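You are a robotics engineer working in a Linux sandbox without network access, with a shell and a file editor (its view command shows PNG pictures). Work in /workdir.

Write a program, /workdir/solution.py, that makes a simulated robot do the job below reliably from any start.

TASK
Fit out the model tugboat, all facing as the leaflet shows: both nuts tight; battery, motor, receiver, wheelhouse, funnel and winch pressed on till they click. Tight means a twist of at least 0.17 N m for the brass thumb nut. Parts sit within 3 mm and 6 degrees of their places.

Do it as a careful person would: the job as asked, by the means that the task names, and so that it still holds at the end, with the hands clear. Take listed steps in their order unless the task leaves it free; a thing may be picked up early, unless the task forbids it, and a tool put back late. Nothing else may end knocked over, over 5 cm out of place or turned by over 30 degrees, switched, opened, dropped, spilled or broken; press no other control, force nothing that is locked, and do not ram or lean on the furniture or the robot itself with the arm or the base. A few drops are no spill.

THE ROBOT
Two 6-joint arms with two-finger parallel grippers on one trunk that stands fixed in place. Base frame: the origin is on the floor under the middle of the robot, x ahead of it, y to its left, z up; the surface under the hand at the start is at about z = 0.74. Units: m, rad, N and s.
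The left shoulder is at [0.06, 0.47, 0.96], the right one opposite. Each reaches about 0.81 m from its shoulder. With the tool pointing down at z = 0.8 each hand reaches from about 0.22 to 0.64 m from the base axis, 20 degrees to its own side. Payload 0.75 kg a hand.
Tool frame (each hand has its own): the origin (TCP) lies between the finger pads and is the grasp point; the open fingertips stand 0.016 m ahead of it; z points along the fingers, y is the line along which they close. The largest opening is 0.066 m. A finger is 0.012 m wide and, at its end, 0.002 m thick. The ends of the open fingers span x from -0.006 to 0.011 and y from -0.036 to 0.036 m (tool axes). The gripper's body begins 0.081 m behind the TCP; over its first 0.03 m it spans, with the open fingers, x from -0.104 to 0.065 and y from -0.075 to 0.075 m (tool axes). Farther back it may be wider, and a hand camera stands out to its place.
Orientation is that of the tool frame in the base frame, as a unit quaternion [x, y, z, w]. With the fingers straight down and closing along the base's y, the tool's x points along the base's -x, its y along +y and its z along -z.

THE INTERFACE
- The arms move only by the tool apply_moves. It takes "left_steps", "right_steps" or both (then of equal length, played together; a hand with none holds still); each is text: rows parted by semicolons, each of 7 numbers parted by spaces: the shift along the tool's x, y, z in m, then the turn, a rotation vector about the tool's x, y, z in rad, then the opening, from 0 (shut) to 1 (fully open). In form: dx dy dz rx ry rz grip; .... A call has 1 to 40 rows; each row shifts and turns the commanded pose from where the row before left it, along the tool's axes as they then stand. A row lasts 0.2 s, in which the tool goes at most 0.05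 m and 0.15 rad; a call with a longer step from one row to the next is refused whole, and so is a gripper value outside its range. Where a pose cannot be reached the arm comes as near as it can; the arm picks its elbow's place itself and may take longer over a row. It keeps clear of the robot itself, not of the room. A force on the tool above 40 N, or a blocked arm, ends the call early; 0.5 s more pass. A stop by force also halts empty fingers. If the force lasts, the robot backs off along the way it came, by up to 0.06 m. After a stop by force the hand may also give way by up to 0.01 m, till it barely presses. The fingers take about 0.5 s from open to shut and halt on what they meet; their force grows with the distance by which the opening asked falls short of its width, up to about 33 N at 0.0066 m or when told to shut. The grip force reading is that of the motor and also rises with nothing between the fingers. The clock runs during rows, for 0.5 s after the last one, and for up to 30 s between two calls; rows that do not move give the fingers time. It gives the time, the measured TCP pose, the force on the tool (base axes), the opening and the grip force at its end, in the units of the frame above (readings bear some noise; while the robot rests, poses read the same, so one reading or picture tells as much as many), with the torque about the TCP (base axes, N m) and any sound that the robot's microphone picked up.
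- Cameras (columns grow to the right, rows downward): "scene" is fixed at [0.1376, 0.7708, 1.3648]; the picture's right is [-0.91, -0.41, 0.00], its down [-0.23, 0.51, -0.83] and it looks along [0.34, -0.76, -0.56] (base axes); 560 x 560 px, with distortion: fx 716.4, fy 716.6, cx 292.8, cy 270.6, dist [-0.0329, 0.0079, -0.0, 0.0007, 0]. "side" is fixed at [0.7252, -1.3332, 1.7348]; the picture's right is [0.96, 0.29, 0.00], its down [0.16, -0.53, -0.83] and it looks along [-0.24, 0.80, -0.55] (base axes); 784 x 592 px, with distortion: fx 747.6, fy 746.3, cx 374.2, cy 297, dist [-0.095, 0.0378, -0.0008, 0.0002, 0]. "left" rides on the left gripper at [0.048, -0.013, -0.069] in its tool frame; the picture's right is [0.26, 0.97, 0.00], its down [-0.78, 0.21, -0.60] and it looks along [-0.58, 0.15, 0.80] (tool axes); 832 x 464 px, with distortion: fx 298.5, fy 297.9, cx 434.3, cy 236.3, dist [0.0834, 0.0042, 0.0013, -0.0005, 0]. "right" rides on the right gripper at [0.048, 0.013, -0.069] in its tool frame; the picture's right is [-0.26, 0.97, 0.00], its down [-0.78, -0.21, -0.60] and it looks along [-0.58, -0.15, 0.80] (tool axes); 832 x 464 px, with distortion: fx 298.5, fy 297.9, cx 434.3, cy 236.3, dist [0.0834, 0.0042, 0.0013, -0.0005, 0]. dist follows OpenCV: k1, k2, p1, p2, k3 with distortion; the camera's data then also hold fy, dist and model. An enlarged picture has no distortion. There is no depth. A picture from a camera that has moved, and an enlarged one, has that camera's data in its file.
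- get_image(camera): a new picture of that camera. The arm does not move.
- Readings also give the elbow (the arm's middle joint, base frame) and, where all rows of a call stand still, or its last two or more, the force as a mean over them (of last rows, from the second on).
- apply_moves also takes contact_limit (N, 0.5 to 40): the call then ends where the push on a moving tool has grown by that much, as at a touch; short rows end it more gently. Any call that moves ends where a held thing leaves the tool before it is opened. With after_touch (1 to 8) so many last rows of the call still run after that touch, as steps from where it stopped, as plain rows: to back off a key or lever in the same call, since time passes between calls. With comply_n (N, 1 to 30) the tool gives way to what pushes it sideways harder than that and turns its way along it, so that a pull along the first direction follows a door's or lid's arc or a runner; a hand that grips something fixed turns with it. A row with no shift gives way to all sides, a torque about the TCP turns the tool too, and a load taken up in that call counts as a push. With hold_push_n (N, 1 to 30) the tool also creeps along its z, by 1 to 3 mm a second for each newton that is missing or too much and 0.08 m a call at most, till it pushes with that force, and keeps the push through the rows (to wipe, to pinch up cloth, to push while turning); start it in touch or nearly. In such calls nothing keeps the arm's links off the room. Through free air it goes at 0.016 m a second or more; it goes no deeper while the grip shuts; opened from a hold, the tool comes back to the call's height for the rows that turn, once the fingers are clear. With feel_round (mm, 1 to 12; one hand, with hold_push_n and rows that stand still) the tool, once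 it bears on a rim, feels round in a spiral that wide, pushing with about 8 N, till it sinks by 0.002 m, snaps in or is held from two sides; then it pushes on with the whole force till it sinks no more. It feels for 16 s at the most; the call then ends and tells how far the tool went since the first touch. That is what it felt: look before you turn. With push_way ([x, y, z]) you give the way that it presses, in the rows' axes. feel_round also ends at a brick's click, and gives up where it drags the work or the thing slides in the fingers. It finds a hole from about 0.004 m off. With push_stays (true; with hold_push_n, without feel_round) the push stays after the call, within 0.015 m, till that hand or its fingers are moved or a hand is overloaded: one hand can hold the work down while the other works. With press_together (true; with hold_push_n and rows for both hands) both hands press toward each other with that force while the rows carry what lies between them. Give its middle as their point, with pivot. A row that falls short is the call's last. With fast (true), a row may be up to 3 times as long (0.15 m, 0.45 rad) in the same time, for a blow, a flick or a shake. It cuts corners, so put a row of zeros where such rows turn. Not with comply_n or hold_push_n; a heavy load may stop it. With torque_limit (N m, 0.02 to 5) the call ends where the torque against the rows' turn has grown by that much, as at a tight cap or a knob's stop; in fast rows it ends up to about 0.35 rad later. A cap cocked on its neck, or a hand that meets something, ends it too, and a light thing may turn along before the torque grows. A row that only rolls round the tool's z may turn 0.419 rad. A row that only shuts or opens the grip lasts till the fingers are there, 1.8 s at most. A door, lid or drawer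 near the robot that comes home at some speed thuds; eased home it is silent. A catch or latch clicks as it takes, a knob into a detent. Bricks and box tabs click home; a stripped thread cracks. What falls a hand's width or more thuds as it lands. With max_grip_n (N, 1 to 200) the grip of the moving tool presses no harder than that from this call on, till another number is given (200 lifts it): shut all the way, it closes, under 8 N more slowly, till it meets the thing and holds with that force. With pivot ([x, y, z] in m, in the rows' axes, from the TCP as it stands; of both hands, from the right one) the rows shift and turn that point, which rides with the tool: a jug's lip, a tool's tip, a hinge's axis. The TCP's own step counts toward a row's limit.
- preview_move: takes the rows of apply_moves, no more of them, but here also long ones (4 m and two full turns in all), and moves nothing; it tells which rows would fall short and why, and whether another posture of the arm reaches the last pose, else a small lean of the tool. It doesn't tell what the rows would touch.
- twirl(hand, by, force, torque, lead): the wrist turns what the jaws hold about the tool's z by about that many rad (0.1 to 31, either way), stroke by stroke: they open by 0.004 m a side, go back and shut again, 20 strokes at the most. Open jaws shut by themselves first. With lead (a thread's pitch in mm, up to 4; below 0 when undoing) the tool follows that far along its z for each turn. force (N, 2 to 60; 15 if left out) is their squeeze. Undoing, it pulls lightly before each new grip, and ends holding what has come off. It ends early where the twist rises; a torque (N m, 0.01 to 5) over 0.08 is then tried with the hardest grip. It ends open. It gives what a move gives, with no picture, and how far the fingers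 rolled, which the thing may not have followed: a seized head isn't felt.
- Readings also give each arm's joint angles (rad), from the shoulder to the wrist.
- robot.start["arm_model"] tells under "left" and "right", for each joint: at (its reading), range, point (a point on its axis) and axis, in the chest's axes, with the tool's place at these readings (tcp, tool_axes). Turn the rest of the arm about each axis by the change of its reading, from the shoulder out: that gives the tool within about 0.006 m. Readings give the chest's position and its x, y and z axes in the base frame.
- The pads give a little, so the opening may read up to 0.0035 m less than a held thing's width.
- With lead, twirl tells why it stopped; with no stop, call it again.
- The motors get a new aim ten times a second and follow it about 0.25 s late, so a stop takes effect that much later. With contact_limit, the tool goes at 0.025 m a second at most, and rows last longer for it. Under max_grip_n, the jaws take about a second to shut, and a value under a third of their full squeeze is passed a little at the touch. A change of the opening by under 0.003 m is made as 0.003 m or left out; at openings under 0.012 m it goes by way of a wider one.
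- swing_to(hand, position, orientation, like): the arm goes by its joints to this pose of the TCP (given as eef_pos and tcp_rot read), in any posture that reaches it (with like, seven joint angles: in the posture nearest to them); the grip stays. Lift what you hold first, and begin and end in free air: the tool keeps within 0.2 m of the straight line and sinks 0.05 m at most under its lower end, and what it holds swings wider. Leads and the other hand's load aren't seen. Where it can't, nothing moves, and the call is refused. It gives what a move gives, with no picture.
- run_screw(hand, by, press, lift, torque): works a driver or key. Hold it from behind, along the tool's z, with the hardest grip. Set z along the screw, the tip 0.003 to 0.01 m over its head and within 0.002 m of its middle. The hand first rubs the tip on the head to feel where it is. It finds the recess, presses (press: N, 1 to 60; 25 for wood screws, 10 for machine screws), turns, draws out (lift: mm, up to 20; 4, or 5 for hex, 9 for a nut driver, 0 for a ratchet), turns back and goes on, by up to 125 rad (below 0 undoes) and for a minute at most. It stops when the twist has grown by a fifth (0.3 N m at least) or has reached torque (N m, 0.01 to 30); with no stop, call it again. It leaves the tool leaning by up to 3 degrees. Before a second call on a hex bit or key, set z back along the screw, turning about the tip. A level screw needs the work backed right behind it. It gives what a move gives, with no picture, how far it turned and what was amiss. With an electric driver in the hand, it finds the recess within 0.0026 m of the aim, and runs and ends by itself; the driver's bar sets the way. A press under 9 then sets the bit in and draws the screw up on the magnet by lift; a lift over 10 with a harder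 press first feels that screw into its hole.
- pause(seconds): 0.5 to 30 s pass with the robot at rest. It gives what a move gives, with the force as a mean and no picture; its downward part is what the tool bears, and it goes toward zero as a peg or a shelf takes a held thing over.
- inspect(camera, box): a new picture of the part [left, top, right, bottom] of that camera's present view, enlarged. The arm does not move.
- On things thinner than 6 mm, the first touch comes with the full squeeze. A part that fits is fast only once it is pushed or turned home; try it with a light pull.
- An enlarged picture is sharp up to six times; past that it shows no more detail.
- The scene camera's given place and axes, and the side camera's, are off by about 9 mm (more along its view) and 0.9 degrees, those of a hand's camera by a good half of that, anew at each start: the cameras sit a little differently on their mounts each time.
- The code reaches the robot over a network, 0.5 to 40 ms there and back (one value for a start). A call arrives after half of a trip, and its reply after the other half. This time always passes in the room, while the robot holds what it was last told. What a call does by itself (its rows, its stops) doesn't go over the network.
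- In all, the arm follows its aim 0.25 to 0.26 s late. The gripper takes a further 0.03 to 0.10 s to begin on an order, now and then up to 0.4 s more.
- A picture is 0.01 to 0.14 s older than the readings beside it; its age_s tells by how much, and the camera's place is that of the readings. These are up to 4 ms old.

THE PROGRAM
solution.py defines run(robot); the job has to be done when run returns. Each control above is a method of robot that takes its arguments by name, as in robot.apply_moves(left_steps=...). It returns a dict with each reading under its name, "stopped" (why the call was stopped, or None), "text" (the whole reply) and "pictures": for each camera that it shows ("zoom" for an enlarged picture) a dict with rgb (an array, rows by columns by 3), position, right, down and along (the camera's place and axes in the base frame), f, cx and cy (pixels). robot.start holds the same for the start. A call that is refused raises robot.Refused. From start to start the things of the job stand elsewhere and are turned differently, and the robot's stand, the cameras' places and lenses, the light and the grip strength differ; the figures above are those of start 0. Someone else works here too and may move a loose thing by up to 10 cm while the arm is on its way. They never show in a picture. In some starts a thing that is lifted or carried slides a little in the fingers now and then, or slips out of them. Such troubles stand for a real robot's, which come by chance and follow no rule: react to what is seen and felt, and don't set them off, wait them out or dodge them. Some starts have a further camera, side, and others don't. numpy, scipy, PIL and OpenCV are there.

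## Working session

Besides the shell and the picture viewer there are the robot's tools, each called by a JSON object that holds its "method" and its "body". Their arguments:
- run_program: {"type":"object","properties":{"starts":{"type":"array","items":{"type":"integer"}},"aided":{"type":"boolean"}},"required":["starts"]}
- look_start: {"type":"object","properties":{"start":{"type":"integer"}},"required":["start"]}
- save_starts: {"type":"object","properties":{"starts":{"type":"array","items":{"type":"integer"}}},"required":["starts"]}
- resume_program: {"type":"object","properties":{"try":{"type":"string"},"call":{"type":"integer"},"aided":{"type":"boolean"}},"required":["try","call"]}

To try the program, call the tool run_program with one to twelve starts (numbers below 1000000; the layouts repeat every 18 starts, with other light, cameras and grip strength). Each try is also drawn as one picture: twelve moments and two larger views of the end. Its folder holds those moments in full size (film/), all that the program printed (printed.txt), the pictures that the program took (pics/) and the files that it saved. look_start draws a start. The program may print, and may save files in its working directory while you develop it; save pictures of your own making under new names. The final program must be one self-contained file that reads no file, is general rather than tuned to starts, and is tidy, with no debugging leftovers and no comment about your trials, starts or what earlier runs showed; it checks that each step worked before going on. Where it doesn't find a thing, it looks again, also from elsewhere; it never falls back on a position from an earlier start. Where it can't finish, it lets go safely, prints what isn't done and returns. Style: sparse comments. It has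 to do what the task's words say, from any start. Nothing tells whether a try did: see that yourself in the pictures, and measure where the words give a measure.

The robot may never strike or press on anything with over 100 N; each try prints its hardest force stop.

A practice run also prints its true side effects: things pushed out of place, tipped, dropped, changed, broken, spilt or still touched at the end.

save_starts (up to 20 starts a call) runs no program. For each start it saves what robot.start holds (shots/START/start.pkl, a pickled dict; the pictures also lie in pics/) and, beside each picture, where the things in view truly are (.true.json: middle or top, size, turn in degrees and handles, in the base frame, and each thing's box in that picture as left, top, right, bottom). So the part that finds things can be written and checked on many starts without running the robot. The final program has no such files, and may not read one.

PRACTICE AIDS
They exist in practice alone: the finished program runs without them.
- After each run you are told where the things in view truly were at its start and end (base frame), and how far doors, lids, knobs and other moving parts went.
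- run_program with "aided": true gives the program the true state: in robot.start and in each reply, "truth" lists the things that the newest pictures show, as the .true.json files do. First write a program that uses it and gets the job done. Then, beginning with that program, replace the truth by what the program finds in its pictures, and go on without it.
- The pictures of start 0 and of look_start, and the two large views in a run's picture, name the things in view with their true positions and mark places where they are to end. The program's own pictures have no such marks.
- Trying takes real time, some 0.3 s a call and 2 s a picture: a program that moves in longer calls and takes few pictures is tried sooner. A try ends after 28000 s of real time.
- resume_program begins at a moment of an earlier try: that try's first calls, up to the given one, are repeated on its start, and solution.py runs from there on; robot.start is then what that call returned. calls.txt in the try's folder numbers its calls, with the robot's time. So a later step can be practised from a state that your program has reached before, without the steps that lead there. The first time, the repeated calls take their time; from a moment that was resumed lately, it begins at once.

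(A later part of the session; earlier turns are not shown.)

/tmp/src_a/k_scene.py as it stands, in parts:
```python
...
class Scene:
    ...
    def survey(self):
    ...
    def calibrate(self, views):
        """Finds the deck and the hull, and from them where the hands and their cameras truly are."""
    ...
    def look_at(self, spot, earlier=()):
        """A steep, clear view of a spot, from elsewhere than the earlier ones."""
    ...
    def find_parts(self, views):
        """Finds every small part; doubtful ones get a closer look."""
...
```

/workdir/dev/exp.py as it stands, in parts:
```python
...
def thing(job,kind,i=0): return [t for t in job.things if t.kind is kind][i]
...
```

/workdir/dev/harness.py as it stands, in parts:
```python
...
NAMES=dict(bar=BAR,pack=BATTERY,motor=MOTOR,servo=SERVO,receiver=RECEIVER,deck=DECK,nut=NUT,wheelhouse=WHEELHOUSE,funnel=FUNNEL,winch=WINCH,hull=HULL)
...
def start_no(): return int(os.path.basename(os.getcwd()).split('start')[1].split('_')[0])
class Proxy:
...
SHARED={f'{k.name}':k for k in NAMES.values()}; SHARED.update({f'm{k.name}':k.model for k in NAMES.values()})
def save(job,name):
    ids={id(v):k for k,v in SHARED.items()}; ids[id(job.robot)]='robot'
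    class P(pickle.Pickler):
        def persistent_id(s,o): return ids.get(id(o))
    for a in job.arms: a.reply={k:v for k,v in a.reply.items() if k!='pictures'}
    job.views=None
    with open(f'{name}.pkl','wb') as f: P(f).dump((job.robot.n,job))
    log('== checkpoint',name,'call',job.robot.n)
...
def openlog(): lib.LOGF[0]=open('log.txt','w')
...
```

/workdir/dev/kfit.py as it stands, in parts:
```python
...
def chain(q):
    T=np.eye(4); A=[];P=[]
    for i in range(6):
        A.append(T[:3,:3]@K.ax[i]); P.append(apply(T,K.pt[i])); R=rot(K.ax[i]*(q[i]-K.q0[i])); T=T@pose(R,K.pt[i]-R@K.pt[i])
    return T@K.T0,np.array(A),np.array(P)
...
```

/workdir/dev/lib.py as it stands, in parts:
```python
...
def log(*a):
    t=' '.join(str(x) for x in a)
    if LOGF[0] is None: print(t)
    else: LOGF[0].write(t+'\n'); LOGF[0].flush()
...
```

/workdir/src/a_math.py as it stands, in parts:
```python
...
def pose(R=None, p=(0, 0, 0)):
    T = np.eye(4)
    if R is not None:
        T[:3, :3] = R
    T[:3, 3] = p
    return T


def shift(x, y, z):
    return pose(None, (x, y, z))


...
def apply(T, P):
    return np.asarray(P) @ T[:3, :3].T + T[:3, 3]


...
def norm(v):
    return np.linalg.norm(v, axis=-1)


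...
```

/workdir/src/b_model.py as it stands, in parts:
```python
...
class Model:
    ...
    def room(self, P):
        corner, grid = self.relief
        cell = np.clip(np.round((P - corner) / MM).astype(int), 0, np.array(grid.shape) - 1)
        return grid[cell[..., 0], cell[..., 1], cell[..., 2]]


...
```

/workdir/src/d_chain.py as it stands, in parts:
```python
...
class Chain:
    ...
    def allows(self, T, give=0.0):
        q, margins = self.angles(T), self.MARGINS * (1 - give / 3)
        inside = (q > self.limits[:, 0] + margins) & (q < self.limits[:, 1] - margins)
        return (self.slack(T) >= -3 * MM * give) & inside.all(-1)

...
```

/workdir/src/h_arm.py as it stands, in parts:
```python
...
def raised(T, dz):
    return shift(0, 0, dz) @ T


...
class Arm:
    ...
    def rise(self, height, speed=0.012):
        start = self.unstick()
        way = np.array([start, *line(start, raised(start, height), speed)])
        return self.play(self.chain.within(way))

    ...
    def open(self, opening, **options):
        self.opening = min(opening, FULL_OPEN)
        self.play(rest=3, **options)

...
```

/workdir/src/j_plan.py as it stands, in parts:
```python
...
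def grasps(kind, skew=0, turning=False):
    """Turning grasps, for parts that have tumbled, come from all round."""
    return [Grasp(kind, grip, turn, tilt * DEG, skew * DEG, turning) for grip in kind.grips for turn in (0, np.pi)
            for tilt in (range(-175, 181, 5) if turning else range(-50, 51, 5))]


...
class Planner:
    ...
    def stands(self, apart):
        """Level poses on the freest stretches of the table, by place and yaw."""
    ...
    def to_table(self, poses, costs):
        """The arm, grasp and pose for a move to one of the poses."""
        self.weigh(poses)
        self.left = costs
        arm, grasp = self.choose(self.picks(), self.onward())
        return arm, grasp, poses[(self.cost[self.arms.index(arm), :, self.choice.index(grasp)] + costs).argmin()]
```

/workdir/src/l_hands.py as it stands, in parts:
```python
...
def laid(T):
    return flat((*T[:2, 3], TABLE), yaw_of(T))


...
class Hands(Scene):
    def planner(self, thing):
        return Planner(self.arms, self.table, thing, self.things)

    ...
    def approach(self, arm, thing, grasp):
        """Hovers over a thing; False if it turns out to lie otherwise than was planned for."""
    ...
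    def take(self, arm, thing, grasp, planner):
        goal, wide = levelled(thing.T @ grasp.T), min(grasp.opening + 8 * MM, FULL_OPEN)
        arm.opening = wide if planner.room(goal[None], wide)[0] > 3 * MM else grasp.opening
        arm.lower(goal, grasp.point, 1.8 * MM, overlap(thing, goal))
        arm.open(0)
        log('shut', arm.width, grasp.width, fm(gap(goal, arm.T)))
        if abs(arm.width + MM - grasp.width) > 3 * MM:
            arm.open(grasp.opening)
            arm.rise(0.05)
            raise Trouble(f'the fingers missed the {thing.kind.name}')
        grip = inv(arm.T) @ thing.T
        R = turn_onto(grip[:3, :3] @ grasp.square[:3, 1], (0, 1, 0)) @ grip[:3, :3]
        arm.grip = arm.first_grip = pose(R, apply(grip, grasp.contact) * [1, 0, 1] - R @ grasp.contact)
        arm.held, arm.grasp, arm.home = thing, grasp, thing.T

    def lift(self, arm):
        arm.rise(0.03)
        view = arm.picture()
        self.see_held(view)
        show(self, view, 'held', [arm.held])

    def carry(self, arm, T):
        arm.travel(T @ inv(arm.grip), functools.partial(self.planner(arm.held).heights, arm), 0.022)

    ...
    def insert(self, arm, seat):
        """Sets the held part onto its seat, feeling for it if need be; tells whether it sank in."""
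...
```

```bash
cd /workdir; sed -i 's/if abs(arm.width + MM - grasp.width) > 3 \* MM:/if abs(arm.width + MM - grasp.width) > 3.5 * MM:/' src/l_hands.py; cat >> dev/harness.py <<'EOF'
def truth_now(job):
    L=getattr(job.robot,'truth',[]); return L['things'] if isinstance(L,dict) else L
def dump(name,obj,job):
    ids={id(v):k for k,v in SHARED.items()}; ids[id(job.robot)]='robot'
    class P(pickle.Pickler):
        def persistent_id(s,o): return ids.get(id(o))
    for a in job.arms: a.reply={k:v for k,v in a.reply.items() if k!='pictures'}
    with open(f'{name}.pkl','wb') as f: P(f).dump((job.robot.n,obj))
def drop(job,thing,p,h,rng):
    """practice only: let a part fall from h over p"""
    pl=job.planner(thing); pl.choice=grasps(thing.kind,0,pl.turning)
    poses=shift(*p)@raised(YAWS,h+.03)
    arm,grasp,T=pl.to_table(poses,rng.random(12))
    if not job.approach(arm,thing,grasp): log('off')
    job.take(arm,thing,grasp,pl); job.lift(arm)
    tool=raised(T,-.03)@inv(arm.grip)
    for _ in range(30):
        S=pose(rot(rng.normal(size=3)*[.45,.45,.3])@tool[:3,:3],tool[:3,3])
        if arm.chain.allows(S) and pl.room(S[None],.05,apply(arm.grip,thing.kind.shell))[0]>.003: tool=S; break
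    job.carry(arm,tool@arm.grip); thing.T=arm.T@arm.grip; arm.held=None; thing.fallen=True; arm.open(.066); job.robot.pause(seconds=2); arm.rise(.04)
EOF
cat > solution.py <<'EOF'
import sys; sys.path.insert(0,'/workdir/dev')
from harness import *
def run(robot):
    openlog(); job=Job(Proxy(robot)); views=job.survey(); job.calibrate(views); job.find_parts(views); del views; save(job,'found')
    rng=np.random.default_rng(start_no()); parts=[t for t in job.things if t.kind in SMALL]; rng.shuffle(parts); used=[]
    for i,t in enumerate(parts):
        try:
            if i%4==1: p=apply(job.hull.T,([-.07,.07,0][i//4],0,.038)); h=.065
            else:
                st=[s[0,:3,3] for s in job.planner(t).stands(.05) if all(norm(s[0,:3,3]-u)>.09 for u in used) and s[0,0,3]>.28]
                p=min(st[:12],key=lambda s:norm(s-t.T[:3,3])); h=rng.uniform(.04,.12); used.append(p)
            drop(job,t,p,h,rng)
        except Lost as e: log('LOST',e)
        except Trouble as e: log('TROUBLE',e); continue
        V=[]; tr=[]; spot=laid(t.T)[:3,3]
        for _ in range(3): V.append(job.look_at(spot,V)); tr+=[x for x in truth_now(job) if NAMES.get(x['name'].split()[-1]) is t.kind]
        dump(f'drop{i}',(job,t,V,tr),job); log('dropped',t.kind.name,np.round(t.T[:3,3],3),{(tuple(x['centre']),x['tilt']) for x in tr})
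        job.things.remove(t)
EOF
```

```text
(no output)
```

{"method": "run_program", "body": {"starts": [5,10,16,7], "aided": true}}

```text
start 5: the program crashed; ended at 425 s after 161 calls; force stops 0; side effects: none; picture: runs/035_start5/film.png
truly, at the start (base frame, m): open tugboat hull middle [0.474, 0.096, 0.788], turned -94.0 degrees; green tugboat deck middle [0.299, 0.121, 0.754], turned -90.0 degrees; blue rudder servo middle [0.365, -0.274, 0.754], turned -8.0 degrees; ballast bar middle [0.617, -0.105, 0.748], turned 56.0 degrees; ballast bar middle [0.584, -0.02, 0.748], turned -73.0 degrees; yellow battery pack middle [0.607, 0.152, 0.754], turned -121.0 degrees; drive motor middle [0.524, 0.364, 0.755], turned -67.0 degrees; red radio receiver middle [0.615, 0.331, 0.748], turned -11.0 degrees; brass thumb nut middle [0.563, -0.231, 0.748], turned -55.0 degrees; brass thumb nut middle [0.335, -0.135, 0.748], turned -30.0 degrees; white wheelhouse middle [0.391, 0.352, 0.762], turned -69.0 degrees; orange funnel middle [0.269, -0.159, 0.761], turned 133.0 degrees; towing winch middle [0.518, -0.132, 0.753], turned 74.0 degrees; capstan drum middle [0.443, -0.34, 0.778], turned -90.0 degrees
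truly, at the end (base frame, m): open tugboat hull middle [0.474, 0.096, 0.788], turned -94.0 degrees; green tugboat deck middle [0.299, 0.121, 0.754], turned -90.0 degrees; blue rudder servo middle [0.501, 0.015, 0.791], turned -7.0 degrees; ballast bar middle [0.409, -0.147, 0.748], turned 80.0 degrees; ballast bar middle [0.584, -0.02, 0.748], turned -73.0 degrees; yellow battery pack middle [0.607, 0.152, 0.754], turned -121.0 degrees; drive motor middle [0.434, 0.34, 0.752], turned -95.0 degrees; red radio receiver middle [0.615, 0.331, 0.748], turned -11.0 degrees; brass thumb nut middle [0.558, -0.214, 0.748], turned 116.0 degrees; brass thumb nut middle [0.256, -0.11, 0.748], turned -18.0 degrees; white wheelhouse middle [0.389, 0.352, 0.762], turned -71.0 degrees; orange funnel middle [0.269, -0.159, 0.761], turned 133.0 degrees; towing winch middle [0.489, -0.179, 0.75], turned -134.0 degrees; capstan drum middle [0.443, -0.34, 0.778], turned -90.0 degrees; planked capstan base middle [0.453, -0.5, 0.798], turned -90.0 degrees; tugboat leaflet middle [0.758, 0.087, 0.873], turned -87.0 degrees
Traceback (most recent call last):
  File "solution.py", line 12, in run
    drop(job,t,p,h,rng)
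    ~~~~^^^^^^^^^^^^^^^
  File "/workdir/dev/harness.py", line 82, in drop
    arm,grasp,T=pl.to_table(poses,rng.random(12))
                ~~~~~~~~~~~^^^^^^^^^^^^^^^^^^^^^^
  File "/workdir/src/j_plan.py", line 210, in to_table
    return arm, grasp, poses[(self.cost[self.arms.index(arm), :, self.choice.index(grasp)] + costs).argmin()]
                                                                 ~~~~~~~~~~~~~~~~~^^^^^^^
ValueError: <lib.Grasp object at 0x7f33a3a419a0> is not in list

start 10: the program crashed; ended at 193 s after 68 calls; force stops 0; side effects: none; picture: runs/035_start10/film.png
truly, at the start (base frame, m): open tugboat hull middle [0.455, 0.152, 0.788], turned -88.0 degrees; green tugboat deck middle [0.29, 0.181, 0.754], turned -90.0 degrees; blue rudder servo middle [0.313, -0.032, 0.754], turned -65.0 degrees; ballast bar middle [0.584, 0.06, 0.748], turned -15.0 degrees; ballast bar middle [0.463, -0.089, 0.748], turned -67.0 degrees; yellow battery pack middle [0.422, 0.355, 0.754], turned 173.0 degrees; drive motor middle [0.562, 0.374, 0.755], turned 89.0 degrees; red radio receiver middle [0.553, 0.236, 0.748], turned 16.0 degrees; brass thumb nut middle [0.366, -0.136, 0.748], turned -109.0 degrees; brass thumb nut middle [0.559, -0.026, 0.748], turned 146.0 degrees; white wheelhouse middle [0.37, 0.418, 0.762], turned 1.0 degrees; orange funnel middle [0.623, -0.101, 0.761], turned -48.0 degrees; towing winch middle [0.577, -0.166, 0.753], turned 24.0 degrees; capstan drum middle [0.443, -0.29, 0.778], turned -90.0 degrees; tugboat leaflet middle [0.765, 0.056, 0.873], turned -92.0 degrees
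truly, at the end (base frame, m): open tugboat hull middle [0.455, 0.152, 0.788], turned -88.0 degrees; green tugboat deck middle [0.29, 0.181, 0.754], turned -90.0 degrees; blue rudder servo middle [0.313, -0.032, 0.754], turned -65.0 degrees; ballast bar middle [0.584, 0.06, 0.748], turned -15.0 degrees; ballast bar middle [0.463, -0.089, 0.748], turned -67.0 degrees; yellow battery pack middle [0.422, 0.355, 0.754], turned 173.0 degrees; drive motor middle [0.638, 0.33, 0.752], turned -176.0 degrees; red radio receiver middle [0.553, 0.236, 0.748], turned 16.0 degrees; brass thumb nut middle [0.366, -0.136, 0.748], turned -109.0 degrees; brass thumb nut middle [0.559, -0.026, 0.748], turned 146.0 degrees; white wheelhouse middle [0.37, 0.418, 0.762], turned 1.0 degrees; orange funnel middle [0.623, -0.101, 0.761], turned -48.0 degrees; towing winch middle [0.577, -0.166, 0.753], turned 24.0 degrees; brass crown nut middle [0.313, -0.48, 0.748], turned 90.0 degrees; capstan bar middle [0.348, -0.675, 0.757], turned -88.0 degrees; planked capstan base middle [0.453, -0.45, 0.798], turned -90.0 degrees
Traceback (most recent call last):
  File "solution.py", line 12, in run
    drop(job,t,p,h,rng)
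    ~~~~^^^^^^^^^^^^^^^
  File "/workdir/dev/harness.py", line 82, in drop
    arm,grasp,T=pl.to_table(poses,rng.random(12))
                ~~~~~~~~~~~^^^^^^^^^^^^^^^^^^^^^^
  File "/workdir/src/j_plan.py", line 210, in to_table
    return arm, grasp, poses[(self.cost[self.arms.index(arm), :, self.choice.index(grasp)] + costs).argmin()]
                                                                 ~~~~~~~~~~~~~~~~~^^^^^^^
ValueError: <lib.Grasp object at 0x7f3680234a70> is not in list

start 16: the program crashed; ended at 227 s after 82 calls; force stops 1, the hardest at 40 N; side effects: none; picture: runs/035_start16/film.png
truly, at the start (base frame, m): open tugboat hull middle [0.509, -0.023, 0.788], turned -91.0 degrees; green tugboat deck middle [0.325, 0.039, 0.754], turned 92.0 degrees; blue rudder servo middle [0.46, -0.271, 0.754], turned -174.0 degrees; ballast bar middle [0.63, -0.099, 0.748], turned 98.0 degrees; ballast bar middle [0.502, -0.244, 0.748], turned -86.0 degrees; yellow battery pack middle [0.441, 0.225, 0.754], turned 13.0 degrees; drive motor middle [0.279, 0.238, 0.755], turned -6.0 degrees; red radio receiver middle [0.529, 0.225, 0.748], turned 74.0 degrees; brass thumb nut middle [0.348, -0.25, 0.748], turned 59.0 degrees; brass thumb nut middle [0.25, -0.187, 0.748], turned 144.0 degrees; white wheelhouse middle [0.665, 0.195, 0.762], turned -117.0 degrees; orange funnel middle [0.425, -0.383, 0.761], turned -72.0 degrees; towing winch middle [0.291, -0.304, 0.753], turned 40.0 degrees
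truly, at the end (base frame, m): open tugboat hull middle [0.509, -0.023, 0.788], turned -91.0 degrees; green tugboat deck middle [0.325, 0.039, 0.754], turned 92.0 degrees; blue rudder servo middle [0.46, -0.271, 0.754], turned -174.0 degrees; ballast bar middle [0.63, -0.099, 0.748], turned 98.0 degrees; ballast bar middle [0.502, -0.244, 0.748], turned -86.0 degrees; yellow battery pack middle [0.441, 0.225, 0.754], turned 13.0 degrees; drive motor middle [0.279, 0.238, 0.755], turned -6.0 degrees; red radio receiver middle [0.529, 0.225, 0.748], turned 74.0 degrees; brass thumb nut middle [0.348, -0.25, 0.748], turned 59.0 degrees; brass thumb nut middle [0.258, -0.128, 0.748], turned 42.0 degrees; white wheelhouse middle [0.665, 0.195, 0.762], turned -117.0 degrees; orange funnel middle [0.425, -0.383, 0.761], turned -72.0 degrees; towing winch middle [0.291, -0.304, 0.753], turned 40.0 degrees; capstan drum middle [0.443, -0.49, 0.778], turned -90.0 degrees
Traceback (most recent call last):
  File "solution.py", line 16, in run
    for _ in range(3): V.append(job.look_at(spot,V)); tr+=[x for x in truth_now(job) if NAMES.get(x['name'].split()[-1]) is t.kind]
                                ~~~~~~~~~~~^^^^^^^^
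  File "/workdir/src/k_scene.py", line 100, in look_at
    arm.travel(T)
    ~~~~~~~~~~^^^
  File "/workdir/src/h_arm.py", line 119, in travel
    raise Trouble('the hand met something on its way')
lib.Trouble: the hand met something on its way

start 7: the program ran to its end; ended at 652 s after 251 calls; force stops 0; side effects: none; picture: runs/035_start7/film.png
truly, at the start (base frame, m): open tugboat hull middle [0.534, 0.239, 0.788], turned 84.0 degrees; green tugboat deck middle [0.311, 0.162, 0.754], turned -90.0 degrees; blue rudder servo middle [0.509, -0.255, 0.754], turned -79.0 degrees; ballast bar middle [0.502, -0.117, 0.748], turned 2.0 degrees; ballast bar middle [0.416, 0.189, 0.748], turned 117.0 degrees; yellow battery pack middle [0.415, 0.339, 0.754], turned -120.0 degrees; drive motor middle [0.507, 0.452, 0.755], turned 59.0 degrees; red radio receiver middle [0.244, 0.375, 0.748], turned 143.0 degrees; brass thumb nut middle [0.451, -0.014, 0.748], turned 142.0 degrees; brass thumb nut middle [0.576, 0.029, 0.748], turned 145.0 degrees; white wheelhouse middle [0.352, 0.421, 0.762], turned -110.0 degrees; orange funnel middle [0.409, 0.041, 0.761], turned 59.0 degrees; towing winch middle [0.302, -0.097, 0.753], turned -101.0 degrees; capstan drum middle [0.443, -0.29, 0.778], turned -90.0 degrees; planked capstan base middle [0.453, -0.45, 0.798], turned -90.0 degrees; brass crown nut middle [0.313, -0.48, 0.748], turned 90.0 degrees
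truly, at the end (base frame, m): open tugboat hull middle [0.534, 0.238, 0.788], turned 84.0 degrees; green tugboat deck middle [0.311, 0.162, 0.754], turned -90.0 degrees; blue rudder servo middle [0.504, -0.308, 0.748], turned 57.0 degrees; ballast bar middle [0.539, -0.107, 0.747], turned -118.0 degrees; ballast bar middle [0.461, 0.224, 0.747], turned 70.0 degrees; yellow battery pack middle [0.449, 0.377, 0.754], turned 110.0 degrees; drive motor middle [0.565, 0.342, 0.792], turned -167.0 degrees; red radio receiver middle [0.563, 0.29, 0.794], turned 164.0 degrees; brass thumb nut middle [0.437, -0.095, 0.751], turned 57.0 degrees; brass thumb nut middle [0.576, 0.029, 0.748], turned 145.0 degrees; white wheelhouse middle [0.393, 0.465, 0.761], turned 28.0 degrees; orange funnel middle [0.395, 0.1, 0.753], turned 86.0 degrees; towing winch middle [0.247, -0.119, 0.753], turned -98.0 degrees; brass crown nut middle [0.313, -0.48, 0.748], turned 90.0 degrees; capstan bar middle [0.348, -0.675, 0.757], turned -88.0 degrees; planked capstan base middle [0.453, -0.45, 0.798], turned -90.0 degrees
```

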